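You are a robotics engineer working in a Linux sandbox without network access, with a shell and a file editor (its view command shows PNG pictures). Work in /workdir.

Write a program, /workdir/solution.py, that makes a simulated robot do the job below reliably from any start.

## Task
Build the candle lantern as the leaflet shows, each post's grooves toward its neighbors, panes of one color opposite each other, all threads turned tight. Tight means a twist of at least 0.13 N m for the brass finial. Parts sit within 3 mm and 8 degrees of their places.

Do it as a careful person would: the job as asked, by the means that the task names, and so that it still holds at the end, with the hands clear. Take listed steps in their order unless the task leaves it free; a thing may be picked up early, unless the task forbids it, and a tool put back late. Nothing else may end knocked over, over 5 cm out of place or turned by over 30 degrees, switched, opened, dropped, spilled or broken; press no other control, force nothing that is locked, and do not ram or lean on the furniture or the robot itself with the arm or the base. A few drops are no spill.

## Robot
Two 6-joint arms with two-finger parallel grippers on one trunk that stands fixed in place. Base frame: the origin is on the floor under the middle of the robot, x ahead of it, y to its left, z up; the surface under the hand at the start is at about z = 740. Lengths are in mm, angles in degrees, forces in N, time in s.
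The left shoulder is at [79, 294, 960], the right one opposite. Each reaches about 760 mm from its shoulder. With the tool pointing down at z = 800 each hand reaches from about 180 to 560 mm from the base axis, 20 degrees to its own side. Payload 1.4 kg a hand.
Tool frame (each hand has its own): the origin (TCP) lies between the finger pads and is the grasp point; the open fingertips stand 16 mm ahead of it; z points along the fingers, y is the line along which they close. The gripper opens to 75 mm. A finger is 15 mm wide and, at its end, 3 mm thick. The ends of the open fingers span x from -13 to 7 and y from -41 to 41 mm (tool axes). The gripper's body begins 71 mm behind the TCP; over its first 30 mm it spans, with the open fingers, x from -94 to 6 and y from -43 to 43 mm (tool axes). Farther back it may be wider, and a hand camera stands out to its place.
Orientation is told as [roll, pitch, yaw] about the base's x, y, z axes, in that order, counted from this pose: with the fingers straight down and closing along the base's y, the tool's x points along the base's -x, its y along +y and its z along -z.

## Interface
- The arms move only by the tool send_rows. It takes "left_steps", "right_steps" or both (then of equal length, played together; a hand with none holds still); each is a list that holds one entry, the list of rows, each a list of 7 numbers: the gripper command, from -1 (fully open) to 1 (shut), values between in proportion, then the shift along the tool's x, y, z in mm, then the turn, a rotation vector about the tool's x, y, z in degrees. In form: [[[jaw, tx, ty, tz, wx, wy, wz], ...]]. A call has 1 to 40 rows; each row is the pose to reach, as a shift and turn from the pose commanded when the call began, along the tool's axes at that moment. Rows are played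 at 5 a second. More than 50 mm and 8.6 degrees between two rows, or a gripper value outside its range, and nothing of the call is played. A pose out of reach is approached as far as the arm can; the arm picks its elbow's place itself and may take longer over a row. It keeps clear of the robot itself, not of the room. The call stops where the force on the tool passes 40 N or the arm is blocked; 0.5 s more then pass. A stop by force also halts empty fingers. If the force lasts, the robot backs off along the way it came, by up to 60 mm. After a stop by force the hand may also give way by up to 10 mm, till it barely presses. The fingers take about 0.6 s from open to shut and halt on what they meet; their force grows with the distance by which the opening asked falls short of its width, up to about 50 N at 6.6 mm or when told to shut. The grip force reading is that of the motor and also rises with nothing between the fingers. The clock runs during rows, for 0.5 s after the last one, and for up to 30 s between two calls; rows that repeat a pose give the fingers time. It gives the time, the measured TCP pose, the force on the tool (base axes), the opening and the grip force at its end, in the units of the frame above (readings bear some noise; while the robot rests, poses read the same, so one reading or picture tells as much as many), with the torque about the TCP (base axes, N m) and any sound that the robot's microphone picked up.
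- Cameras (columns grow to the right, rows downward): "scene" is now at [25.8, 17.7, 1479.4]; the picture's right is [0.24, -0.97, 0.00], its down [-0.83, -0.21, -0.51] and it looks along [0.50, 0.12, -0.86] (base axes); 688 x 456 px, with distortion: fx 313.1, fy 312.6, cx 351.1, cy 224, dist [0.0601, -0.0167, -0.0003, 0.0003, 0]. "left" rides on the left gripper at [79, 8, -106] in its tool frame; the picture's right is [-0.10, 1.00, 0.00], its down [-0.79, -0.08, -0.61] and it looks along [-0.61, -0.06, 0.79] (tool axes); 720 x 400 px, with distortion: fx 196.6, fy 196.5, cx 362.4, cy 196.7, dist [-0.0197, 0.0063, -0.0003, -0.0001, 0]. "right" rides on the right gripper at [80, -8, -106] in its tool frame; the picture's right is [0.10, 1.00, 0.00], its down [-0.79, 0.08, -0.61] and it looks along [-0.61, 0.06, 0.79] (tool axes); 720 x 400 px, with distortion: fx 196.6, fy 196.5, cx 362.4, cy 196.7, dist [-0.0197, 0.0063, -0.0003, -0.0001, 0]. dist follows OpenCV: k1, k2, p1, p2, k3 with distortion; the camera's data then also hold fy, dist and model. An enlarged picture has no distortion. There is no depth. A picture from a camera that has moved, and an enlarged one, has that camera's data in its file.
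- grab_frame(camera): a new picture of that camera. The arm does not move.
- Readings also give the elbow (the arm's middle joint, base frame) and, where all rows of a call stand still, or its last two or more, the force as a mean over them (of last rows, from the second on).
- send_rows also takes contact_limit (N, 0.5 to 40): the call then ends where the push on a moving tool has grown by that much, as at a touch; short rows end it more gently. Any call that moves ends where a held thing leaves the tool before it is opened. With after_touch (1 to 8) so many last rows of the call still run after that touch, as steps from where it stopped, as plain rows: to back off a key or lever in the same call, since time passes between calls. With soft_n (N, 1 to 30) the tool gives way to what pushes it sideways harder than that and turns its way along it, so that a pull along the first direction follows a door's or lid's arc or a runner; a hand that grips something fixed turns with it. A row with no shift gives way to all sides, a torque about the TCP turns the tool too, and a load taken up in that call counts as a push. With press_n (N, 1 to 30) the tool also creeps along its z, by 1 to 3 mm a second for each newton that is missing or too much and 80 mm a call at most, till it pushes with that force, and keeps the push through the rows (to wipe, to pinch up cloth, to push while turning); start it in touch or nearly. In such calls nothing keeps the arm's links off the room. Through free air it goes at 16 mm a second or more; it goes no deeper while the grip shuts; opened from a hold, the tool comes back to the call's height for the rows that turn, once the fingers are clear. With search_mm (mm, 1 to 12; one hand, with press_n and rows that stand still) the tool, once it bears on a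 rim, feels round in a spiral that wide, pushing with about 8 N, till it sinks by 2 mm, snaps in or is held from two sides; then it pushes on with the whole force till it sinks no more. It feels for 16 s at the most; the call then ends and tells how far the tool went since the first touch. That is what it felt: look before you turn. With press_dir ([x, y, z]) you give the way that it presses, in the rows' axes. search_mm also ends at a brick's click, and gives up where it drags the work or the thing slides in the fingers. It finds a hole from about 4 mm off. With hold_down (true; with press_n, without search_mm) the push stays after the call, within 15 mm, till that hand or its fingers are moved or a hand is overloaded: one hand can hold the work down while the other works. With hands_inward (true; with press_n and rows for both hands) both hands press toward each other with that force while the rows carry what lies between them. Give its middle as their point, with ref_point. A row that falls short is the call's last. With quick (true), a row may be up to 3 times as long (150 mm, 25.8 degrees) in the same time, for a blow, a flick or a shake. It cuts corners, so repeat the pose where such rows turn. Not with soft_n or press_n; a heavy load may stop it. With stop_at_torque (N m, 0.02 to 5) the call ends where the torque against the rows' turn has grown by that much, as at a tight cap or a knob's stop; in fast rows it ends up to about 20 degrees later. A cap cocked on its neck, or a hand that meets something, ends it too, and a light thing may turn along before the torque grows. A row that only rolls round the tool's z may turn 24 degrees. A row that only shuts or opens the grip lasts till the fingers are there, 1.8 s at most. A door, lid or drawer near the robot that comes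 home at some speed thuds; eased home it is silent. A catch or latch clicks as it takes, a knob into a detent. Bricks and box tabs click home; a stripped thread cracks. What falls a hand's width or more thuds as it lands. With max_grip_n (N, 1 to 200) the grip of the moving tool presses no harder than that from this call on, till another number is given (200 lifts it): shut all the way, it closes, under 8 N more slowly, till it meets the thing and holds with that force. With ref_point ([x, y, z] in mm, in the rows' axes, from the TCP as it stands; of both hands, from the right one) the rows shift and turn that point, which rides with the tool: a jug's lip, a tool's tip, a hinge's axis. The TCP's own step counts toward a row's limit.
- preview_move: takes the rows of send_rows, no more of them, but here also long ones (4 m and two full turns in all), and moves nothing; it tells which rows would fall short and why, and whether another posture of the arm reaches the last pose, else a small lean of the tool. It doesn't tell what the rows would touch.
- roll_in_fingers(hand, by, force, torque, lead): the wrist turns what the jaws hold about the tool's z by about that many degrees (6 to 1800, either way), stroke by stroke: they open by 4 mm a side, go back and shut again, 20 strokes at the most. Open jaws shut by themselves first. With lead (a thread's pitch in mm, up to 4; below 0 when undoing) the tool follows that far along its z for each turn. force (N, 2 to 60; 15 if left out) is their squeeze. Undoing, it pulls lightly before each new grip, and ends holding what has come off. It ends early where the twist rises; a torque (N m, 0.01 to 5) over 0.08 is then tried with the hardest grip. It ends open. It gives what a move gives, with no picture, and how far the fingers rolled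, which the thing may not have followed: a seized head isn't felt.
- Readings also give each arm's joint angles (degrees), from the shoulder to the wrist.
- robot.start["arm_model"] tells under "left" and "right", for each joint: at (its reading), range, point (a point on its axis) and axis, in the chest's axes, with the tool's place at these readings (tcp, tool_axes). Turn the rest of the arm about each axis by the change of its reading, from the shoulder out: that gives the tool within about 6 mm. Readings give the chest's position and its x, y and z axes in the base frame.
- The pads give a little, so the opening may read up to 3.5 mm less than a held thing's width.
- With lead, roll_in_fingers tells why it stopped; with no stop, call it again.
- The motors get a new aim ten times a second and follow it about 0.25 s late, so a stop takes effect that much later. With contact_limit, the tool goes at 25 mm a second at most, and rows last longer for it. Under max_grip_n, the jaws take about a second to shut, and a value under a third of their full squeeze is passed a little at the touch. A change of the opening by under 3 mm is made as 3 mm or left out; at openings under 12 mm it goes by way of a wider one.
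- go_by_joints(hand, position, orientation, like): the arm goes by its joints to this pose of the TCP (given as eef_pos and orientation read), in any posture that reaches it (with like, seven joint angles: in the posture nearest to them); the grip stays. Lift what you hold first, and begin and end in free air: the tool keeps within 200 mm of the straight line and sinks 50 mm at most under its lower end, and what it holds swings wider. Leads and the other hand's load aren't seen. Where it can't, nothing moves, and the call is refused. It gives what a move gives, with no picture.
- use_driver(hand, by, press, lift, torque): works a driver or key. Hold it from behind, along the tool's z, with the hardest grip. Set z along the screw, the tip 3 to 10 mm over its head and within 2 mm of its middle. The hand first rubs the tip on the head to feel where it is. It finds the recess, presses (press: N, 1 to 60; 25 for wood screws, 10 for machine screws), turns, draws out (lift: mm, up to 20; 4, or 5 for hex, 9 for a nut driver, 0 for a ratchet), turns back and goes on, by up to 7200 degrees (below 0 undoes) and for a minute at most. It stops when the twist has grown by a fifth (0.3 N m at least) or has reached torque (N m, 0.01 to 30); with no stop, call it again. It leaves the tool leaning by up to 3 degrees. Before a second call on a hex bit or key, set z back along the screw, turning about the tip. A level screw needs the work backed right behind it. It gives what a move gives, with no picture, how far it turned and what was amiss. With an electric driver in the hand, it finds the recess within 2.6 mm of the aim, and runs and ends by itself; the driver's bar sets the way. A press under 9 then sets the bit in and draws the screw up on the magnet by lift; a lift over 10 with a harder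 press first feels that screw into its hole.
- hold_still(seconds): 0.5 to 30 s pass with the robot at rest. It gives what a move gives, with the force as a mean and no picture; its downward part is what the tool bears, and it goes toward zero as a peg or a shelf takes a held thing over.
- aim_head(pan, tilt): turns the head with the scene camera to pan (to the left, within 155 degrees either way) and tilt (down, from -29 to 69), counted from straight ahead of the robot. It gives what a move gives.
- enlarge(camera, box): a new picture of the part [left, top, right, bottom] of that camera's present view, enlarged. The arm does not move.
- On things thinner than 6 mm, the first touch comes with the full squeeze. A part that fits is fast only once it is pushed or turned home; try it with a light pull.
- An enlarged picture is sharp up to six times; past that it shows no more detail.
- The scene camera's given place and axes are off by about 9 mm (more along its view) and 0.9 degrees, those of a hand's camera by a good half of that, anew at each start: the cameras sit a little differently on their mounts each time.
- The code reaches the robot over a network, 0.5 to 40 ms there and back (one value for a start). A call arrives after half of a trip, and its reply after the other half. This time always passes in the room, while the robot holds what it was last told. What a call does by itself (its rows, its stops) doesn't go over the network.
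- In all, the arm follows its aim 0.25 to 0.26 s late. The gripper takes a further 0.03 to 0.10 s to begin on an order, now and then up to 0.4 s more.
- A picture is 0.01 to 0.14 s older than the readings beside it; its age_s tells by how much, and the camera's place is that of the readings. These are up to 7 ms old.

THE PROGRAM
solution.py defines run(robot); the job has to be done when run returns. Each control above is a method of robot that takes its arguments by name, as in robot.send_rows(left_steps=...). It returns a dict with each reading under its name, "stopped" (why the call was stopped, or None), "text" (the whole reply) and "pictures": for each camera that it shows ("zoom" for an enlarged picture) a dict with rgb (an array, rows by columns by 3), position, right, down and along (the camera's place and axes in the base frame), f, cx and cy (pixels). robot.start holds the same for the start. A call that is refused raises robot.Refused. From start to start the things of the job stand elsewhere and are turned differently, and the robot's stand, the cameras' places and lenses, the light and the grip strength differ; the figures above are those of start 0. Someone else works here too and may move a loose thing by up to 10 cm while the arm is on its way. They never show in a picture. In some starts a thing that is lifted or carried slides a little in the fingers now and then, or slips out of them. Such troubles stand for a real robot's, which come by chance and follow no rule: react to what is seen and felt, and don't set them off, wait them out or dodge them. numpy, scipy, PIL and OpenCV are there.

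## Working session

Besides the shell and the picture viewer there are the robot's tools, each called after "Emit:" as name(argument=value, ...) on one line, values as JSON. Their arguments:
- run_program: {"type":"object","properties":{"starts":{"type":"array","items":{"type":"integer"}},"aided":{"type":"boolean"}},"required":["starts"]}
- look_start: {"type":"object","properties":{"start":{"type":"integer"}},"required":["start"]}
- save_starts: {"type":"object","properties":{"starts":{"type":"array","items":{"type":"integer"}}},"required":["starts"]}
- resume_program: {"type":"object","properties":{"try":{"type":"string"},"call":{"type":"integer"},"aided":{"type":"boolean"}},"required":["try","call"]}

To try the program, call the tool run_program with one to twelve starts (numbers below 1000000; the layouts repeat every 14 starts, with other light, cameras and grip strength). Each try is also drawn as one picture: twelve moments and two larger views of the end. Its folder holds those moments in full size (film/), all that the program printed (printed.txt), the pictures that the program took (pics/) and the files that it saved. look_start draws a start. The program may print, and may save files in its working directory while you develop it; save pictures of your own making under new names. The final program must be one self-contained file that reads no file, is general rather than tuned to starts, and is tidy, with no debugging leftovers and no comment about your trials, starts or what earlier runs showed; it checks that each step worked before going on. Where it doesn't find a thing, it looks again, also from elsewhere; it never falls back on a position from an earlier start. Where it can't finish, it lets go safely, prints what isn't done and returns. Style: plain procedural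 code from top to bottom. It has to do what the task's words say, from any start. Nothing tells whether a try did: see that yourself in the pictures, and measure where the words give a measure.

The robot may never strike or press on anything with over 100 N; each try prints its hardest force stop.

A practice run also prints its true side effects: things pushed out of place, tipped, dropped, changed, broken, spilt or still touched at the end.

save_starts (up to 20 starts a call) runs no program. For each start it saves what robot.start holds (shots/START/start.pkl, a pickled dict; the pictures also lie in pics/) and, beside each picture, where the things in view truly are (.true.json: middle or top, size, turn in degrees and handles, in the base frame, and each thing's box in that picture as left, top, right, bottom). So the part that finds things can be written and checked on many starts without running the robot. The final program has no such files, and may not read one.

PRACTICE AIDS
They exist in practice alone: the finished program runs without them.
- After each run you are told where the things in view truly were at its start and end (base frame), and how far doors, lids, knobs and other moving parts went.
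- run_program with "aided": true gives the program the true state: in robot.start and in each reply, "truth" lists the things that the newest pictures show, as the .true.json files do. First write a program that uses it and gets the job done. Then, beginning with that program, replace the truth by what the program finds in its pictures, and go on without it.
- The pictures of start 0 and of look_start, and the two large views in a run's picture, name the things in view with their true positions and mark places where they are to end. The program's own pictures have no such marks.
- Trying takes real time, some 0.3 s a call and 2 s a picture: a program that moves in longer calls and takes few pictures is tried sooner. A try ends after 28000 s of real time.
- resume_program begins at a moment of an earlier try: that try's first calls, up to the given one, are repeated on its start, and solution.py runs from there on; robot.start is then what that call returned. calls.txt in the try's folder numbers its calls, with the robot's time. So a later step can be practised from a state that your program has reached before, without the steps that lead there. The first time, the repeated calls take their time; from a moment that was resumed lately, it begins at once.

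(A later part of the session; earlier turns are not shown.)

```bash
cd /workdir/src && cat p4_see.py p5_find.py
```

```text
# ---------------------------------------------------------------- pictures

def camera_pose(picture):
    u, _, v = np.linalg.svd(np.column_stack([picture['right'], picture['down'], picture['along']]))
    return pose(picture['position'], u @ v)


def window(camera, points, pad):
    """The middle and half size of the part of a camera's view that holds these points."""
    lens = world.lenses[camera]
    seen = apply(inverse(where(world.bodies[camera])), points)
    slope = np.clip(seen[:, :2] / np.maximum(seen[:, 2:], 1), -2.2, 2.2)
    pixels = np.clip(slope * (1 + lens.k1 * (slope ** 2).sum(1, keepdims=True)) * lens.f + lens.centre, 0, lens.size)
    half = np.clip(np.ptp(pixels, axis=0) / 2 + pad, lens.size / 12, lens.size / 2)
    return np.clip((pixels.min(0) + pixels.max(0)) / 2, half, lens.size - half), half


def enlarged(camera, middle, half):
    box = np.concatenate([np.maximum(middle - half, 0), np.minimum(middle + half, world.lenses[camera].size)])
    return command('enlarge', camera=camera, box=box.tolist())['pictures']['zoom']


def snap(camera, points, pad=12.):
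    """An enlarged picture of these points."""
    return as_picture(camera, enlarged(camera, *window(camera, points, pad)))


def mosaic(camera, points):
    """A picture of these points that is joined from four enlarged ones."""
    middle, half = window(camera, points, 0)
    tiles = [enlarged(camera, middle + corner * half / 2, half / 2 + 6) for corner in CORNERS]
    f = np.mean([tile['f'] for tile in tiles])
    low = np.min([-np.array([t['cx'], t['cy']]) * f / t['f'] for t in tiles], 0)
    high = np.max([(np.array(t['rgb'].shape[1::-1]) - (t['cx'], t['cy'])) * f / t['f'] for t in tiles], 0)
    size = (high - low).astype(int)
    rgb = np.zeros((size[1], size[0], 3), np.float32)
    for tile in tiles:
        scale = f / tile['f']
        shift = np.array([[scale, 0, -tile['cx'] * scale - low[0]], [0, scale, -tile['cy'] * scale - low[1]]])
        part = cv2.warpAffine(tile['rgb'].astype(np.float32), shift, size, borderValue=(-1e4,) * 3)
        both = (part[..., 1] > 30) & (rgb[..., 1] > 30)
        gain = np.median(rgb[both] / (part[both] + 1e-3)) if both.any() else 1
        rgb = np.where(rgb > 0, rgb, np.maximum(part * gain, 0))
    return as_picture(camera, dict(rgb=rgb, f=f, cx=-low[0], cy=-low[1]))


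def as_picture(camera, data):
    return Record(camera=world.bodies[camera], rgb=data['rgb'], f=data['f'], centre=np.array([data['cx'], data['cy']]),
                  smooth=cv2.GaussianBlur(data['rgb'].astype(np.float32), (0, 0), .7), size=np.array(data['rgb'].shape[1::-1]),
                  maps={})


def corners_of(bodies):
    return np.vstack([apply(where(b), b.shape.box) for b in bodies])


def project(picture, seen):
    return seen[..., :2] / np.maximum(seen[..., 2:], 1.) * picture.f + picture.centre


def inside(picture, seen, border=3):
    pixels = project(picture, seen)
    return (seen[..., 2] > 25) & ((pixels > border) & (pixels < picture.size - 1 - border)).all(-1)


def blockers(picture):
    """The faces of all solids that may hide something in this picture, in the camera's frame."""
    back, faces = inverse(where(picture.camera)), [np.array([[0, 0, 1., 1e6]])]
    for body in world.bodies.values():
        if body.shape and found(body):
            T = back @ where(body)
            seen = apply(T, body.shape.box)
            pixels = project(picture, seen)
            if (seen[:, 2] > 0).any() and (pixels.max(0) > 0).all() and (pixels.min(0) < picture.size).all():
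                faces += [f @ inverse(T) for f in body.shape.faces]
    if picture.camera.parent is None:
        ball = faces_of(prism(circle(BALL, count=6), -BALL, BALL))
        for hand, arm in world.arms.items():
            faces += [ball @ pose(-middle) for middle in apply(back, arm_balls(hand, arm.joints))]
    return stack_faces(faces).astype(np.float32)


def unhidden(faces, seen):
    """Which points, given in the camera's frame, have a free line of sight."""
    slope = faces[..., :3] @ seen.T.astype(np.float32)
    slope[np.abs(slope) < 1e-6] = 1e-6
    cross = -(faces[..., 3:] + .3) / slope
    enter, leave = np.where(slope < 0, cross, -np.inf).max(1), np.where(slope > 0, cross, np.inf).min(1)
    return ~((enter < leave) & (enter < 1) & (enter > .1)).any(0)


def outline(form, eye, spacing):
    """Points on the edges and silhouettes of a shape as seen from eye, and their directions."""
    stride, lines = max(int(spacing), 1), []
    for x, y, low, high, radius in form.tubes:
        toward = np.arctan2(eye[1] - y, eye[0] - x)
        aside = np.arccos(min(radius / np.hypot(eye[0] - x, eye[1] - y), 1))
        for angle in (toward - aside, toward + aside):
            lines.append(prism([(x + radius * np.cos(angle), y + radius * np.sin(angle))], low, high))
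    for height, radius in form.balls:
        across = np.linalg.svd([eye - height * UP])[2][1:]
        points = circle(radius, count=20) @ across + height * UP
        lines += list(zip(points, np.roll(points, 1, 0)))
    points, ways = line_points(lines, stride)
    return np.vstack([form.points[stride // 2::stride], points]), np.vstack([form.ways[stride // 2::stride], ways])


def edges_in(picture, body, faces, pixels=7.):
    """The visible edge points of a body in the camera's frame, and the normals of the edges in the picture."""
    T = inverse(where(picture.camera)) @ where(body)
    spacing = min(pixels * length(apply(T, [body.shape.middle])[0]) / picture.f, body.shape.radius / 8)
    points, ways = outline(body.shape, inverse(T)[:3, 3], spacing)
    seen, ways = apply(T, points), ways @ T[:3, :3].T
    shown = inside(picture, seen)
    seen, ways = seen[shown], ways[shown]
    along = project(picture, seen + .1 * ways) - project(picture, seen)
    shown = unhidden(faces, seen) & (length(along) > .015 * picture.f / length(seen))
    return seen[shown], (along[shown] / length(along[shown])[:, None])[:, ::-1] * (-1, 1)


def nearest_edges(picture, pixels, normals, spread):
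    """How far along each normal the likeliest edge of the picture lies, and how clear it is (0 to 1)."""
    reach = int(np.ceil(2.5 * spread)) + 1
    steps = np.arange(-reach - 1, reach + 2)
    profile = 0
    for shift in range(-2, 3):
        grid = ((pixels + shift * normals[:, ::-1] * (1, -1))[:, None] + steps[:, None] * normals[:, None]).astype(np.float32)
        profile = profile + cv2.remap(picture.smooth, grid[..., 0], grid[..., 1], cv2.INTER_LINEAR, borderMode=cv2.BORDER_REPLICATE) / 5
    slope = length(profile[:, 2:] - profile[:, :-2]) / 2
    contrast = slope[:, 1:-1] / (cv2.blur(profile.mean(2), (9, 1), borderType=cv2.BORDER_REPLICATE)[:, 2:-2] + 25)
    peak = (slope[:, 1:-1] >= slope[:, :-2]) & (slope[:, 1:-1] > slope[:, 2:]) & (contrast > .012)
    score = peak * np.sqrt(np.minimum(contrast, .15)) * np.exp(-.5 * (steps[2:-2] / spread) ** 2)
    i, j = np.arange(len(pixels)), score.argmax(1)
    a, b, c = slope[i, j], slope[i, j + 1], slope[i, j + 2]
    offset = steps[j + 2] + np.clip(.5 * (a - c) / np.minimum(a - 2 * b + c, -1e-6), -1, 1)
    return offset, peak[i, j] * np.minimum(contrast[i, j] / .06, 1)


def fit(pictures, bodies, freedom, spreads=(4, 3, 2, 1.5, 1.2)):
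    """Moves the bodies named in freedom until the edges of the given bodies lie on those in the pictures.

    freedom holds, for each name, how far that body may be off along and about its own axes. Gives for each body the
    share of its edge points that fit and their number, and the covariance of the moves.
    """
    free = [world.bodies[name] for name in freedom]
    scale = np.concatenate([np.asarray(f, float) for f in freedom.values()])
    origins, moves = [b.local for b in free], np.zeros(len(scale))
    for spread in spreads:
        slopes, offsets, weights, owners = [np.zeros((0, len(scale)))], [[]], [[]], [[]]
        for picture in pictures:
            faces, back = blockers(picture), inverse(where(picture.camera))
            for index, body in enumerate(bodies):
                seen, normals = edges_in(picture, body, faces)
                if len(seen) == 0:
                    continue
                offset, weight = nearest_edges(picture, project(picture, seen), normals, spread)
                pull = np.column_stack([normals, -(normals * seen[:, :2]).sum(1) / seen[:, 2]]) * picture.f / seen[:, 2:]
                slope = np.zeros((len(seen), len(free), 6))
                for k, mover in enumerate(free):
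                    sign = any(b is mover for b in lineage(body)) - any(b is mover for b in lineage(picture.camera))
                    if sign:
                        T = back @ where(mover)
                        slope[:, k] = sign * np.hstack([pull @ T[:3, :3], np.radians(np.cross(seen - T[:3, 3], pull) @ T[:3, :3])])
                slopes.append(slope.reshape(len(seen), -1) * scale)
                offsets.append(offset)
                weights.append(weight)
                owners.append(np.full(len(seen), index))
        slopes, offsets, weights, owners = map(np.concatenate, (slopes, offsets, weights, owners))
        step = np.zeros(len(scale))
        for _ in range(5):
            trust = weights / (1 + (2 * (slopes @ step - offsets) / spread) ** 2) / max(spread, 2) ** 2
            knowledge = slopes.T @ (trust[:, None] * slopes) + np.eye(len(scale))
            step = np.linalg.solve(knowledge, slopes.T @ (trust * offsets) - moves)
        moves += step
        for body, origin, six in zip(free, origins, (moves * scale).reshape(-1, 6)):
            body.local = origin @ from_six(six)
    good = (np.abs(slopes @ step - offsets) < 1) & (weights > 0)
    count = {b.name: int((owners == i).sum()) for i, b in enumerate(bodies)}
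    share = {b.name: good[owners == i].sum() / max(count[b.name], 1) for i, b in enumerate(bodies)}
    return Record(share=share, count=count, overall=good.sum() / max(len(good), 1),
                  covariance=np.linalg.inv(knowledge) * np.outer(scale, scale))


# Colours beside the table's, as the logarithms of brightness, red over green and green over blue: mean and spread.
COLOURS = {'walnut': ((-.9, .26, .21), (.33, .09, .09)), 'pine': ((-.4, .14, .26), (.25, .055, .085)),
           'brass': ((-.8, .25, .85), (.7, .2, .2)), 'pink': ((-.48, .39, -.1), (.35, .16, .1)),
           'teal': ((-.6, -.55, .06), (.4, .25, .1)), 'ivory': ((-.05, .01, .03), (.25, .04, .06)),
           'table': ((-.08, 0, .01), (.17, .03, .04))}


def lookup(picture, image, seen):
    x, y = np.moveaxis(np.clip(project(picture, seen).round(), 0, picture.size - 1).astype(int), -1, 0)
    return image[y, x]


def table_colour(picture):
    """The colour of the bare table in a picture, or in the camera's last one that showed enough of it."""
    lens, T = world.lenses[picture.camera.name], where(picture.camera)
    pixels = world.random.uniform(0, picture.size - 1, (1500, 2))
    rays = np.column_stack([(pixels - picture.centre) / picture.f, np.ones(len(pixels))])
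    seen = rays * (T[2, 3] - TABLE) / np.maximum(-rays @ T[2, :3], 1e-3)[:, None]
    seen = seen[(room_on_table(apply(T, seen)) > 15) & (length(seen) < 1200)]
    colours = lookup(picture, picture.smooth, seen[unhidden(blockers(picture), seen)])
    if len(colours) > 60:
        lens.table = np.median(colours[colours.sum(1) >= np.percentile(colours.sum(1), 40)], 0)
    return lens.table


def room_on_table(points):
    """How far inside the table's edges these points lie."""
    return -(points[..., :2] @ world.table[:, :2].T + world.table[:, 2]).max(-1)


def colour_map(picture, colour):
    """For each pixel, from 0 to 1, how like this colour it is."""
    if 'features' not in picture.maps:
        red, green, blue = np.moveaxis(np.log((picture.smooth + 8) / (table_colour(picture).astype(np.float32) + 8)), -1, 0)
        picture.maps['features'] = (red + green + blue) / 3, red - green, np.minimum(green - blue, .9)
    if colour not in picture.maps:
        square = sum(((f - mean) / spread) ** 2 for f, mean, spread in zip(picture.maps['features'], *COLOURS[colour]))
        picture.maps[colour] = cv2.GaussianBlur(1 / (1 + (square / 4) ** 3), (0, 0), 1.)
    return picture.maps[colour]


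def edge_map(picture, blur):
    """For each pixel and eight directions, from 0 to 1, how near an edge with that normal is."""
    if blur not in picture.maps:
        log = np.log(picture.smooth + 25)
        gx, gy = cv2.Sobel(log, -1, 1, 0) / 8, cv2.Sobel(log, -1, 0, 1) / 8
        xx, xy, yy = (gx * gx).sum(2), (gx * gy).sum(2), (gy * gy).sum(2)
        layers = []
        for angle in np.arange(8) * np.pi / 8:
            across = np.abs(xx * np.cos(angle) ** 2 + xy * np.sin(2 * angle) + yy * np.sin(angle) ** 2)
            layer = np.clip((np.sqrt(across) - 1.5 * np.sqrt(np.abs(xx + yy - across)) - .004) / .035, 0, 1)
            layers.append(cv2.GaussianBlur(cv2.dilate(layer, np.ones((2 * int(blur / 2) + 1,) * 2)), (0, 0), blur / 2 + .3))
        picture.maps[blur] = np.dstack(layers)
    return picture.maps[blur]


def thin(points, count):
    return points[world.random.permutation(len(points))[:count]]


def template(picture, bodies, count=250):
    """What shows of the bodies, in the camera's frame: edge points with normals, and points of each colour."""
    faces, back = blockers(picture), inverse(where(picture.camera))
    edges = thin(np.vstack([np.hstack(edges_in(picture, b, faces)) for b in bodies]), count)
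    ways = np.column_stack([edges[:, 4], -edges[:, 3], np.zeros(len(edges))])
    paint = {}
    for body in bodies:
        seen = apply(back @ where(body), thin(body.shape.paint, 400) * (.92, .92, 1))
        seen = seen[inside(picture, seen)]
        on_top = apply(back @ where(body), body.shape.box)[:, 2].min()
        front = seen * np.minimum(1, max(on_top, 30) / seen[:, 2:]) if len(bodies) == 1 else seen * (1 - 4 / length(seen))[:, None]
        paint.setdefault(body.shape.colour, []).append(seen[unhidden(faces, front)])
    paint = {colour: thin(np.vstack(points), count // 2) for colour, points in paint.items()}
    return Record(edges=edges[:, :3], ways=ways, paint={c: p for c, p in paint.items() if len(p) > 5})


def match(picture, marks, moves, blur, vacant=None):
    """How well a template fits the picture's colours and its edges after each of these moves."""
    def counts(seen):
        return inside(picture, seen, 0) * (1 if vacant is None else lookup(picture, vacant, seen))

    colour, edge = np.zeros(len(moves)), np.zeros(len(moves))
    for name, points in marks.paint.items():
        seen = apply(moves, points)
        colour += (lookup(picture, colour_map(picture, name), seen) * counts(seen)).mean(-1) / len(marks.paint)
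    if blur and len(marks.edges):
        seen = apply(moves, marks.edges)
        pixels = project(picture, seen)
        sector = np.round((bearing(project(picture, apply(moves, marks.edges + marks.ways)) - pixels) + 90) / 22.5).astype(int) % 8
        x, y = np.moveaxis(np.clip(pixels.round(), 0, picture.size - 1).astype(int), -1, 0)
        edge = (edge_map(picture, blur)[y, x, sector] * counts(seen)).mean(-1)
    return colour, edge


def search(pictures, bodies, mover, spread, rounds=4, count=600):
    """Tries random moves of mover and keeps the one after which the bodies fit the pictures best."""
    views = [(p, template(p, bodies), inverse(where(p.camera)) @ where(mover)) for p in pictures]
    middle, spread = np.zeros(6), np.asarray(spread, float)
    width = spread.copy()
    for blur in [6] * (rounds - 2) + [2, 2]:
        sixes = np.vstack([np.zeros(6), middle, middle + world.random.normal(0, 1, (count, 6)) * width])
        score = -.004 * ((sixes / (spread + 1e-9)) ** 2).sum(1)
        for picture, marks, T in views:
            moves = inverse(from_six(sixes)) if mover is picture.camera else T @ from_six(sixes) @ inverse(T)
            score += sum(match(picture, marks, moves, blur)) / len(views)
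        best = sixes[np.argsort(-score)[:12]]
        middle, width = best[0], .7 * best.std(0) + .1 * width
    mover.local = mover.local @ from_six(middle)
    return score.max()


def on_table(shift, turn, lift=1e-3, lean=1e-3):
    return np.array([shift, shift, lift, lean, lean, turn])


# ---------------------------------------------------------------- finding things

WORK_AREA = np.stack(np.meshgrid(np.arange(150., 900, 6), np.arange(-560., 620, 6), TABLE), -1).reshape(-1, 3)
SYMMETRY = {'leaflet': 120, 'base': 90, 'frame': 90, 'holder': 180, 'rack': 360}
LOOSE = ['rack', 'holder', 'base', 'frame', 'leaflet', 'cup', 'candle'] + ['finial %d' % i for i in range(4)]
PANES = ('pink pane', 'teal pane')


def lay_out_model():
    """Enters all things of the job; they stay nowhere until they are found."""
    for name in LOOSE:
        add_body(name, name.split()[0], NOWHERE)
    for i in range(4):
        add_body('post %d' % i, 'post', pose((PEGS[i], 0, HOLDER_TOP)), world.bodies['holder'])
        add_body('pane %d' % i, PANES[i // 2], pose((0, SLOTS[i], RACK_FLOOR)), world.bodies['rack'])


def distance_to_arms(points):
    return np.min([length(points[..., :2] - shoulder(hand)[:2]) for hand in SIDE], 0)


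def pattern(root):
    """Coloured points and upper edges of a body and its load, in its own frame, and points just beside it."""
    paint, edges, skin = {}, [], []
    for body in family(root):
        T, form = inverse(where(root)) @ where(body), body.shape
        upper = form.paint[form.paint[:, 2] >= form.paint[:, 2].max() / 2]
        paint.setdefault(form.colour, []).append(apply(T, upper * (.9, .9, 1)))
        level = (form.points[:, 2] >= upper[:, 2].min()) & (np.abs(form.ways[:, 2]) < .1)
        edges.append(np.hstack([apply(T, form.points[level]), form.ways[level] @ T[:3, :3].T]))
        skin.append(apply(T, form.skin))
    edges = thin(np.vstack(edges), 80)
    beside = world.random.uniform(-1, 1, (2000, 3)) * (root.shape.box[0] + (16, 16, 0))
    beside = thin(beside[cKDTree(np.vstack(skin)).query(beside)[0] > 9], 50)
    return Record(edges=edges[:, :3], ways=edges[:, 3:], beside=beside,
                  paint={colour: thin(np.vstack(points), 50) for colour, points in paint.items()})


def vacant_pixels(picture, root):
    """The part of a picture that no other known thing covers."""
    vacant, back = np.ones(picture.size[::-1], np.uint8), inverse(where(picture.camera))
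    for body in things():
        if found(body) and lineage(body)[-1] is not root:
            for solid in body.shape.solids:
                seen = apply(back @ where(body), solid)
                if seen[:, 2].min() > 25:
                    cv2.fillConvexPoly(vacant, cv2.convexHull(project(picture, seen).astype(np.int32)), 0)
    return cv2.erode(vacant, np.ones((5, 5)))


def likely_places(picture, root, count):
    """The poses on the table at which a body fits the picture best."""
    marks, back, vacant = pattern(root), inverse(where(picture.camera)), vacant_pixels(picture, root)
    own = colour_map(picture, root.shape.colour)
    others = [b for b in things() if b is not root and b.parent is None and found(b)]
    places = WORK_AREA[(distance_to_arms(WORK_AREA) < 740 + .4 * root.shape.radius) & (room_on_table(WORK_AREA) > -15)]
    places = places[inside(picture, apply(back, places), 0)]
    if others and len(places):
        taken = cKDTree(np.vstack([apply(where(b), b.shape.paint)[:, :2] for b in others]))
        places = places[taken.query(places[:, :2])[0] > min(root.shape.box[0, :2].min() - 6, 40)]
    if root.kind in SYMMETRY:
        colour, points = list(marks.paint.items())[-1]
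        seen = apply(back, places[:, None] + points * (.7, .7, 1))
        places = places[np.argsort(-lookup(picture, colour_map(picture, colour) * vacant, seen).mean(-1))[:900]]
    poses, scores = [], []
    for yaw in np.arange(-150, -150 + SYMMETRY.get(root.kind, 1), 3 if root.kind == 'leaflet' else 9):
        T = upright(places, yaw)
        colour, edge = match(picture, marks, back @ T, 6, vacant)
        spill = 0 if root.kind == 'candle' else lookup(picture, own * vacant, apply(back @ T, marks.beside)).mean(-1)
        poses.append(T)
        scores.append(colour + edge - .7 * spill)
    poses, scores, best = np.concatenate(poses), np.concatenate(scores), []
    while len(best) < count and len(scores):
        best.append(poses[scores.argmax()])
        far = length(poses[:, :3, 3] - best[-1][:3, 3]) > max(root.shape.radius / 4, 20)
        poses, scores = poses[far], scores[far]
    return best


def tell_colour(pictures, pane):
    top = apply(where(pane), prism(circle(35) * (1, 0), 100, 112))
    pane.kind = max(PANES, key=lambda kind: sum(
        lookup(p, colour_map(p, SHAPES[kind].colour), apply(inverse(where(p.camera)), top)).sum() for p in pictures))
    pane.shape = SHAPES[pane.kind]


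def face_grooves(pictures, post):
    """Turns a post of the model by quarters so that its grooves lie as in the pictures. Gives the turn."""
    start, shares = post.local, {}
    post.shape = POST_HEAD
    for yaw in (0, 90, 180, -90):
        post.local = start @ upright(yaw=yaw)
        result = fit(pictures, [post], {post.name: on_table(.4, 1, .3)}, (2, 1.5))
        shares[yaw] = result.overall * (result.count[post.name] > 15) + .05 * (yaw == 0)
    yaw = max(shares, key=shares.get)
    post.shape, post.local = SHAPES['post'], start @ upright(yaw=yaw)
    return yaw


def stand_on_table(camera, root):
    """Slides a body along the line of sight until it stands upright on the table."""
    eye, point = spot(camera), apply(where(root), [root.shape.middle])[0]
    height = root.shape.middle[2]
    point = eye + (point - eye) * (TABLE + height - eye[2]) / (point[2] - eye[2])
    root.local = upright(point, yaw_of(where(root))) @ pose(-root.shape.middle)


def confirm(camera, root):
    """Fits a body on the table to a close picture. Gives that picture if the body truly is there."""
    bodies, big = family(root), root.kind in SYMMETRY
    picture = snap(camera, corners_of(bodies), 10)
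    search([picture], bodies, root, (3, 3, 5, .6, .6, 3) if big else (3, 3, 0, 0, 0, 0), 5, 400)
    freedom = {root.name: on_table(8, 3, 8, 1) if big else on_table(4, 1e-3)}
    for pane in bodies[1:] if root.kind == 'rack' else ():
        tell_colour([picture], pane)
        search([picture], [pane], pane, (1, .2, 0, 2.2, 0, .1), 3, 150)
        freedom[pane.name] = (1, .2, 1e-3, 1.5, .1, .2)
    fit([picture], bodies, freedom, (6, 4, 3, 2))
    for post in bodies[1:] if root.kind == 'holder' else ():
        face_grooves([picture], post)
    result = fit([picture], bodies, freedom, (2, 1.5, 1.2))
    colour = match(picture, template(picture, bodies), np.eye(4)[None], 0)[0][0]
    stand_on_table(picture.camera, root)
    world.note = (result.overall, colour, sum(result.count.values()))
    return picture if result.overall > .45 and colour > .4 and sum(result.count.values()) > 12 else None


def find(picture, root):
    """Looks for a body all over a picture. Gives a close picture of it, or None."""
    root.local, tries = NOWHERE, []
    for T in likely_places(picture, root, 4 if root.kind in SYMMETRY else 8):
        root.local = T
        tries.append((search([picture], family(root), root, (4, 4, 0, 0, 0, 4 * (root.kind in SYMMETRY)), 4, 200), root.local))
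    for _, T in sorted(tries, key=lambda t: -t[0])[:3]:
        root.local = T
        close = confirm(picture.camera.name, root)
        if close:
            return close
    root.local = NOWHERE
    return None


def overview():
    return mosaic('scene', prism(np.array([(200, -480), (200, 560), (800, -450), (800, 520)]), TABLE, TABLE + 120))


def note_table_outline(picture):
    """Finds the edges of the table, as far as they lie in the picture."""
    grid = np.stack(np.meshgrid(np.arange(120., 900, 5), np.arange(-620., 700, 5), TABLE), -1)[:, :, 0]
    seen = apply(inverse(where(picture.camera)), grid)
    top = (lookup(picture, colour_map(picture, 'table'), seen) > .4) & inside(picture, seen)
    _, labels, sizes, _ = cv2.connectedComponentsWithStats(cv2.morphologyEx(top.astype(np.uint8), cv2.MORPH_OPEN, np.ones((5, 5))))
    world.table = ConvexHull(grid[labels == 1 + sizes[1:, cv2.CC_STAT_AREA].argmax()][:, :2]).equations


def level_camera(pictures, roots):
    """Corrects the scene camera's pose so that these bodies stand flat on the table."""
    freedom = {'scene': np.repeat((10, 1), 3), **{root.name: on_table(20, 3) for root in roots}}
    fit(pictures, [b for root in roots for b in family(root) if root.kind != 'rack' or b is root], freedom, (8, 6, 4, 3, 2, 1.5, 1.2))


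def first_survey():
    for hand in SIDE:
        park(hand)
    command('aim_head', pan=5, tilt=55)
    rest()
    half = world.lenses['scene'].size / 2
    add_body('scene', 'camera', camera_pose(enlarged('scene', half, half)))
    lay_out_model()
    world.table = ConvexHull(rectangle(170, 400, 500, 50)).equations
    picture = overview()
    note_table_outline(picture)
    big = things('rack', 'holder', 'base', 'frame')
    close = [find(picture, root) for root in big]
    level_camera([p for p in close if p], [root for root in big if found(root)])
    for name in LOOSE[4:]:
        find(picture, world.bodies[name])


def resurvey():
    """With both arms aside, checks that the loose things are where the model has them, and seeks those that are not."""
    for hand in SIDE:
        park(hand)
    rest()
    lost = []
    for root in [b for b in things() if b.parent is None]:
        if not found(root) or not confirm('scene', root):
            root.local = NOWHERE
            lost.append(root)
    picture = overview() if lost else None
    for root in lost:
        find(picture, root)
```

```bash
cd /workdir/src && cat p6_cal.py p7_plan.py p8_act.py
```

```text
# ---------------------------------------------------------------- calibration

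def share_in_view(hand, T, points):
    """For poses of the hand, the share of the points that its camera sees past the fingers."""
    seen = apply(inverse(T @ world.bodies[hand].local), points)
    x, y = np.moveaxis(seen[..., :2] / np.maximum(seen[..., 2:], 1), -1, 0)
    return ((seen[..., 2] > 60) & (np.abs(x) < 1.2) & (y > -.92) & (y < -.12)).mean(-1)


def random_hand_poses(hand, low, high, count):
    """Reachable poses with the tool in a box, and their joint angles."""
    position = world.random.uniform(low, high, (count, 3))
    yaw = bearing(position - shoulder(hand)) + world.random.uniform(-110, 110, count)
    T = tool(position, yaw, world.random.uniform(-10, 75, count)) @ pose(axes=about([1, 0, 0], world.random.normal(0, 14, count)))
    joints = joints_for(hand, T)
    reached = slack(hand, joints) > 5
    return T[reached], joints[reached]


def calibrated_camera(hand, readings, values):
    """The true pose of the hand's camera at these joint readings, if the arm's errors have these values."""
    errors = arm_errors(hand, values)
    return errors.root @ chain(hand, true_joints(hand, readings, errors))[0] @ world.arms[hand].mount @ errors.mount


def calibration_views(hand, marks, count):
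    """Joint angles from which the marks are in view, chosen to tell most about the arm's errors."""
    T, joints = random_hand_poses(hand, (200, 200 * SIDE[hand] - 350, 930), (620, 200 * SIDE[hand] + 350, 1120), 20000)
    shown = np.array([(share_in_view(hand, T, corners_of([b])) > .9) & (length(T[:, :3, 3] - spot(b)) < 430) for b in marks])
    joints = joints[np.argsort(-shown.sum(0).clip(0, 2), kind='stable')[:min(500, shown.any(0).sum())]]
    joints = joints[clearance(hand, joints, loaded_bulk(hand), surroundings(hand), 65) > 60]
    if len(joints) < count:
        raise Trouble('no views for calibrating the %s arm' % hand)
    back = inverse(calibrated_camera(hand, joints, ERROR_MEAN))
    slopes = np.stack([to_six(back @ calibrated_camera(hand, joints, ERROR_MEAN + e * 1e-3)) * 1e3 for e in np.diag(ERROR_SPREAD)], -1)
    slopes /= np.array([.5, .5, .5, .1, .1, .1])[:, None]
    gains = np.swapaxes(slopes, 1, 2) @ slopes
    known, chosen = np.eye(len(ERROR_MEAN)), []
    for _ in range(count):
        best = np.linalg.slogdet(known + gains)[1].argmax()
        known = known + gains[best]
        chosen.append(joints[best])
    ordered = [world.arms[hand].joints]
    while chosen:
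        ordered.append(chosen.pop(np.abs(np.array(chosen) - ordered[-1]).max(1).argmin()))
    return ordered[1:]


def solve_errors(hand, sightings):
    """Fits the arm's errors to the camera poses that were seen. Gives the sightings that agree with the result."""
    arm = world.arms[hand]
    readings, poses, weights = (np.array([getattr(s, key) for s in sightings]) for key in ('readings', 'pose', 'weight'))

    def misses(errors):
        return (weights @ to_six(inverse(poses) @ calibrated_camera(hand, readings, errors))[..., None])[..., 0]

    def misfit(errors):
        miss = misses(errors)
        return np.concatenate([(errors - ERROR_MEAN) / ERROR_SPREAD, (miss / (1 + (length(miss)[:, None] / 5) ** 2) ** .45).ravel()])

    arm.errors = arm_errors(hand, least_squares(misfit, arm.errors.values, x_scale=ERROR_SPREAD, max_nfev=20).x)
    world.bodies[hand].local = arm.mount @ arm.errors.mount
    note_readings()
    return [seen for seen, miss in zip(sightings, length(misses(arm.errors.values))) if miss < 6]


def weight_of(covariance, floor):
    return np.linalg.cholesky(np.linalg.inv(covariance + np.diag(np.repeat(floor, 3) ** 2))).T


def sight_marks(hand, picture, marks, rough):
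    """Where the hand's camera truly is, told from the marks in its picture; None if they do not show well."""
    arm, camera = world.arms[hand], world.bodies[hand]
    mount, best = camera.local, None
    for _ in range(4 if rough else 2):
        search([picture], marks, camera, np.repeat((9, 4), 3) if rough else np.repeat((2, 1), 3), 6 if rough else 3, 1000)
        result = fit([picture], marks, {hand: np.repeat((15, 3), 3)}, (6, 4, 3, 2, 2, 1.5, 1.2))
        if result.overall > (best.share if best else .6):
            best = Record(pose=where(camera), readings=arm.readings, share=result.overall,
                          weight=weight_of(result.covariance, (.35, .07)))
        camera.local = mount
        if best and best.share > .75:
            break
    return best


def calibrate(hand):
    """Learns the arm's errors from pictures of the large parts, taken in many postures."""
    sightings, agreeing = [], []
    for count in (9, 5, 5, 5):
        roots = [b for b in things('base', 'frame', 'holder') if found(b)]
        for joints in calibration_views(hand, roots, count):
            try:
                travel(hand, joints, 45)
            except Trouble:
                continue
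            rest()
            shown = [b for root in roots if share_in_view(hand, hand_pose(hand), corners_of([root])) > .5 for b in family(root)]
            rough = len(agreeing) < 4
            seen = shown and sight_marks(hand, snap(hand, corners_of(shown), 35 if rough else 20), shown, rough)
            if seen:
                sightings.append(seen)
                agreeing = solve_errors(hand, sightings)
        if len(agreeing) >= max(7, .7 * len(sightings)):
            park(hand)
            return
        resurvey()
    raise Trouble('the %s arm could not be calibrated' % hand)


# ---------------------------------------------------------------- planning a grip

def pinches(points, yaws, tilts, low):
    """Poses of the tool in a body's frame that pinch it at these points, with the fingertips no lower than low."""
    grasps = []
    for point in points:
        for tilt in tilts:
            slant = np.radians(abs(tilt))
            depth = np.clip(16 - (point[2] - low - 5.5 * np.sin(slant)) / np.cos(slant), 3, 14)
            grasps.append(tool(point, np.asarray(yaws, float), tilt) @ pose((0, 0, -depth)))
    return np.concatenate(grasps)


def four_ways(grasps):
    return np.concatenate([upright(yaw=yaw) @ grasps for yaw in range(0, 360, 90)])


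def handling(grasps, width, opening, force, tilt):
    return Record(grasps=grasps, width=width, opening=opening, force=force, tilt=tilt)


ALL_ROUND = np.arange(0, 360, 15.)
HANDLING = {
    'base': handling(four_ways(pinches([(ROD_PITCH, ROD_PITCH, 118)], (135, -45), range(-20, 50, 10), 0)), 4.5, 30, 200, 15),
    'rack': handling(pinches([(x, y, 21) for x in (-46, 0, 46) for y in SLOTS], (0, 180), range(-10, 55, 10), 11), 24, 38, 200, 30),
    'cup': handling(pinches([(0, 0, 13)], ALL_ROUND, range(0, 55, 5), 6.5), 49.6, 64, 20, 20),
    'candle': handling(pinches([(0, 0, 54)], ALL_ROUND, range(0, 65, 10), 0), 40, 56, 20, 20),
    'post': handling(pinches([(0, 0, POST_HEIGHT - 13)], (0, 90, 180, 270), range(-15, 70, 5), 0), 20, 34, 35, 20),
    'frame': handling(four_ways(pinches([(x, 54, 7) for x in (-15, 0, 15)], (0, 180), range(-10, 55, 10), 2), ), 32, 48, 45, 10),
    'finial': handling(pinches([(0, 0, 7.5)], ALL_ROUND, range(0, 55, 5), 2), 21.4, 38, 20, 15),
}
for kind in PANES:
    HANDLING[kind] = handling(pinches([(x, 0, PANE_HEIGHT - 12) for x in (-18, 0, 18)], (0, 180), range(-30, 65, 5), 0), 5, 24, 35, 15)


def targets(parent, poses, entry=0., costs=0., direct=False):
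    """Poses in a parent, one of which a body is to take.

    It has to be lowered the last entry mm. Direct: it is not carried there, but lifted by entry and moved straight.
    """
    poses = np.reshape(poses, (-1, 4, 4))
    return Record(parent=parent, poses=poses, entry=entry, costs=np.zeros(len(poses)) + costs, direct=direct)


def in_room(parent, local):
    return local if parent is None else where(parent) @ local


def holder_of(body):
    return next((hand for hand in SIDE if load_of(hand) is body), None)


def grasp_of(hand):
    return inverse(where(load_of(hand))) @ hand_pose(hand)


def hover_height(body, T, parent):
    """How far over the grasp T the open hand is clear of a body and of what it stands in."""
    top = corners_of(family(lineage(parent)[-1]))[:, 2].max() if parent else TABLE
    own = corners_of(family(body))[:, 2].max() - spot(body)[2]
    return np.maximum(top - T[..., 2, 3], own - HANDLING[body.kind].grasps[:, 2, 3].min()) + 30


def lift_height(body):
    """How far a body has to rise until it is free."""
    if body.parent is world.bodies['base']:
        return ENTRY[body.kind] + 12
    return 36.


ENTRY = {'cup': BASE_TOP - RECESS_FLOOR, 'candle': 18 - CUP_FLOOR, 'post': ROD_TOP - POCKET_FLOOR, 'pink pane': PANE_HEIGHT,
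         'teal pane': PANE_HEIGHT, 'frame': ROD_TOP - POCKET_FLOOR - POST_HEIGHT, 'finial': 4.5}


def column(T, height):
    """Poses from T up to this height above it."""
    return raised(T[..., None, :, :], np.asarray(height, float)[..., None] * np.array([0, .1, .25, .45, .7, 1]))


def strain(hand, paths):
    """A cost for paths that come near the arm's limits, infinite beyond them."""
    least = slack(hand, joints_for(hand, paths)).min(-1)
    return np.where(least > 4, (np.maximum(24 - least, 0) / 12) ** 2, np.inf)


def choose(body, goal, hands=SIDE):
    """The best hand, grasp and target for a body; None if there is no way."""
    held, how, start = holder_of(body), HANDLING[body.kind], where(body)
    ends, best = in_room(goal.parent, goal.poses), None
    for hand in [held] if held else hands:
        grasps = grasp_of(hand)[None] if held else how.grasps
        hover = hover_height(body, start @ grasps, None if held else body.parent)
        picks = column(start @ grasps, hover if goal.direct else np.maximum(hover, lift_height(body)))
        costs = np.abs(np.degrees(np.arccos(np.clip(-grasps[:, 2, 2], -1, 1))) - how.tilt) / 40 + (0 if held else strain(hand, picks))
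        usable = np.isfinite(costs)
        grasps, picks, costs = grasps[usable], picks[usable], costs[usable]
        drops = ends @ grasps[:, None]
        drops = column(drops, np.maximum(hover_height(body, drops, goal.parent), 0 if goal.direct else goal.entry + 14))
        if goal.direct:
            ways = start @ from_six(to_six(inverse(start) @ ends)[:, None] * np.linspace(0, 1, 7)[:, None])
            drops = np.concatenate([drops, raised(ways, goal.entry) @ grasps[:, None, None]], 2)
        costs = costs[:, None] + strain(hand, drops) + goal.costs
        ignored = family(body)
        mover, around, known = hand_bulk(hand, how.opening), surroundings(hand, ignored, False), {}

        def tightness(path):
            key = (path[[0, -1]].round(2) + 0.).tobytes()
            if key not in known:
                gap = clearance(hand, joints_for(hand, path), mover, around, 12).min()
                known[key] = (12 - gap) ** 2 / 40 if gap > 1 else np.inf
            return known[key]

        for g, k in zip(*np.unravel_index(np.argsort(costs, axis=None), costs.shape)):
            limit = best.cost if best else np.inf
            if costs[g, k] >= limit or len(known) > 900:
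                break
            cost = costs[g, k] + (0 if held else tightness(picks[g]))
            cost += tightness(drops[g, k]) if cost < limit else 0
            if cost < limit:
                best = Record(hand=hand, grasp=grasps[g], target=goal.poses[k], cost=cost)
    return best


# ---------------------------------------------------------------- taking and placing

ROUND = ('cup', 'candle', 'finial')
SLIDE = np.array([3, .5, 3, 1, 3, 1])


def leeway(body, unsure):
    """How far a body may lie from where the model has it."""
    turn = 1e-3 if body.kind in ROUND else 1.5
    if body.parent is None:
        return on_table(3, turn)
    if body.parent.kind == 'rack':
        return np.array([1, .3, 1e-3, 1.5, .1, .2])
    return on_table(1, 2 * turn, 3, 1) if unsure else on_table(.3, turn, .3, .2)


def look(hand, subject):
    """Fits the hand, its load and a thing on the table to new pictures of the hand's and the scene's camera."""
    arm, load = world.arms[hand], load_of(hand)
    rest()
    check_hold(hand)
    held, root = family(arm.body)[1:], subject and lineage(subject)[-1]
    standing = family(root) if root else []
    pictures = [snap(camera, corners_of(held + standing), pad) for camera, pad in ((hand, 16), ('scene', 6))]
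    freedom = {arm.body.name: np.repeat((1, .25), 3), **{b.name: leeway(b, b is subject) for b in standing}}
    if load:
        freedom[arm.grip.name] = SLIDE
    movers = [arm.body, arm.grip] + standing
    before, read = [b.local for b in movers], hand_pose(hand)
    for doubt in (1, 2.5, 4):
        for body, local in zip(movers, before):
            body.local = local
        if load:
            search(pictures, held, arm.grip, SLIDE * doubt * .7, 5, 400)
        if root and doubt > 1:
            search(pictures, standing, root, leeway(root, True) * doubt, 5, 400)
        result = fit(pictures, standing + held, freedom, (8, 6, 4, 3, 2, 1.5, 1.2))
        world.last = (pictures, result, doubt)
        missing = [b for b in (load, root, subject) if b and (result.share[b.name] < .45 or result.count[b.name] < 12)]
        if not missing:
            arm.errors.root = hand_pose(hand) @ inverse(read) @ arm.errors.root
            return pictures
    for body, local in zip(movers, before):
        body.local = local
    raise Trouble('the %s is not where it was' % missing[0].name)


def check_hold(hand):
    """Notices a load that has left the fingers."""
    load = load_of(hand)
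    if load and world.arms[hand].opening < HANDLING[load.kind].width - 4.2:
        load.parent, load.local = None, NOWHERE
        raise Trouble('the %s slipped out of the fingers' % load.name)


def feel_way(hand, T, step, limit):
    """Moves the tool straight to T, or until something is in the way. Gives the distance that is left."""
    left = length(hand_pose(hand)[:3, 3] - T[:3, 3])
    while glide(hand, T, step, contact_limit=limit):
        check_hold(hand)
        before, left = left, length(hand_pose(hand)[:3, 3] - T[:3, 3])
        if before - left < 3 or left < 5:
            return left
    return 0.


def slide_to(hand, T, step=15.):
    stopped = glide(hand, T, step)
    check_hold(hand)
    if stopped:
        raise Trouble('the %s arm was stopped: %s' % (hand, stopped))


def take(body, plan):
    hand, how = plan.hand, HANDLING[body.kind]
    arm, hover = world.arms[hand], hover_height(body, where(body) @ plan.grasp, body.parent)
    park(OTHER[hand])
    set_jaws(hand, how.opening)
    travel(hand, joints_for(hand, raised(where(body) @ plan.grasp, hover)))
    pictures = look(hand, body)
    if body.kind == 'post' and face_grooves(pictures, body):
        raise Trouble('the %s faces another way' % body.name)
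    T = where(body) @ plan.grasp
    slide_to(hand, raised(T, hover - 5))
    if feel_way(hand, raised(T, 5), 5, 6) > 3 or feel_way(hand, T, 1.5, 4) > 3.5:
        raise Trouble('something is in the way of the fingers at the %s' % body.name)
    set_jaws(hand, 0, 1, max_grip_n=how.force)
    rest()
    if not -4.2 < arm.opening - how.width < 2.5:
        raise Trouble('the fingers did not get the %s' % body.name)
    height = max(lift_height(body), hover)
    arm.grip.local = pose()
    attach(body, arm.grip)
    return height


def let_go(hand, parent):
    """Opens the fingers and lifts them clear of what they held."""
    body = load_of(hand)
    set_jaws(hand, HANDLING[body.kind].opening, 2)
    attach(body, parent)
    if parent is None:
        body.local = upright((*spot(body)[:2], TABLE), yaw_of(where(body)))
    slide_to(hand, raised(aim_of(hand), hover_height(body, hand_pose(hand), parent)), 10)


def miss_of(body, parent, target):
    """How far a body lies from its target: shift and turn in the target's frame."""
    miss = inverse(in_room(parent, target)) @ where(body)
    return to_six(miss @ upright(yaw=-yaw_of(miss)) if body.kind in ROUND else miss)


def set_in(hand, goal, target):
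    """Lines the load up over its place, feels it in and lowers it all the way."""
    body = load_of(hand)

    def over(height):
        return raised(in_room(goal.parent, target), height) @ grasp_of(hand)

    travel(hand, joints_for(hand, over(max(goal.entry + 14, hover_height(body, over(0), goal.parent)))))
    if body.kind in ('cup', 'candle') and goal.parent:
        look(hand, goal.parent)
        feel_way(hand, over(goal.entry + 14), 8, 8)
    look(hand, goal.parent)
    for attempt in range(8 if goal.entry else 0):
        for _ in range(3):
            slide_to(hand, over(goal.entry + 4), 5)
            look(hand, goal.parent)
            if length(miss_of(body, goal.parent, target)[:2]) < 1.2:
                break
        aside = pose(np.append(world.random.normal(0, .25 * min(attempt, 4), 2), 0))
        slide_to(hand, aside @ over(goal.entry + 2.5), 5)
        feel_way(hand, aside @ over(max(goal.entry - 8, -1)), 1.5, 3)
        look(hand, goal.parent)
        if miss_of(body, goal.parent, target)[2] < goal.entry - 2.2:
            break
        slide_to(hand, raised(aim_of(hand), 6), 5)
    else:
        if goal.entry:
            raise Trouble('the %s does not go in' % body.name)
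    seat(hand, over)


def seat(hand, over):
    """Lowers the load until it stands."""
    if hand_pose(hand)[2, 3] > over(9)[2, 3] and feel_way(hand, over(7), 5, 8) > 5:
        raise Trouble('the %s sticks' % load_of(hand).name)
    feel_way(hand, over(-2), 1.5, 4)


def shift_directly(hand, goal, target):
    """Lifts the load a little, if at all, and moves it straight to its place."""
    start, grasp = where(load_of(hand)), grasp_of(hand)
    end = in_room(goal.parent, target)
    way = np.concatenate([between(start, raised(start, goal.entry), 3), raised(between(start, end, 8, 5), goal.entry)])
    stopped = play(hand, joints_for(hand, way @ grasp))
    check_hold(hand)
    if stopped:
        raise Trouble('the %s arm was stopped: %s' % (hand, stopped))
    if goal.entry:
        look(hand, goal.parent)
        seat(hand, lambda height: raised(in_room(goal.parent, target), height) @ grasp_of(hand))


def carry(body, goal, plan):
    """Takes a body, unless it is in a hand already, brings it to its target and looks at the result."""
    hand = plan.hand
    height = 0 if holder_of(body) else take(body, plan)
    if goal.direct:
        shift_directly(hand, goal, plan.target)
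    else:
        slide_to(hand, raised(aim_of(hand), height), 6)
        set_in(hand, goal, plan.target)
    let_go(hand, goal.parent)
    look(hand, body)


def regroup():
    """After trouble: frees empty fingers, lifts the hands and looks over the table again."""
    for hand, arm in world.arms.items():
        try:
            check_hold(hand)
        except Trouble as trouble:
            print(trouble)
        if not load_of(hand) and arm.jaw > .99:
            set_jaws(hand, min(arm.opening + 16, 75), 2)
        if hand_pose(hand)[2, 3] < TABLE + 200:
            glide(hand, raised(hand_pose(hand), 40), 8, contact_limit=10)
    resurvey()


def persist(step, *arguments):
    """Repeats a step until it has nothing left to do. A step gives True when it has acted."""
    troubles = 0
    for _ in range(30):
        try:
            if not step(*arguments):
                return
        except Trouble as trouble:
            troubles += 1
            if troubles > 7:
                raise
            print('Trying again:', trouble)
            regroup()
    raise Trouble('the step does not come to an end')
```

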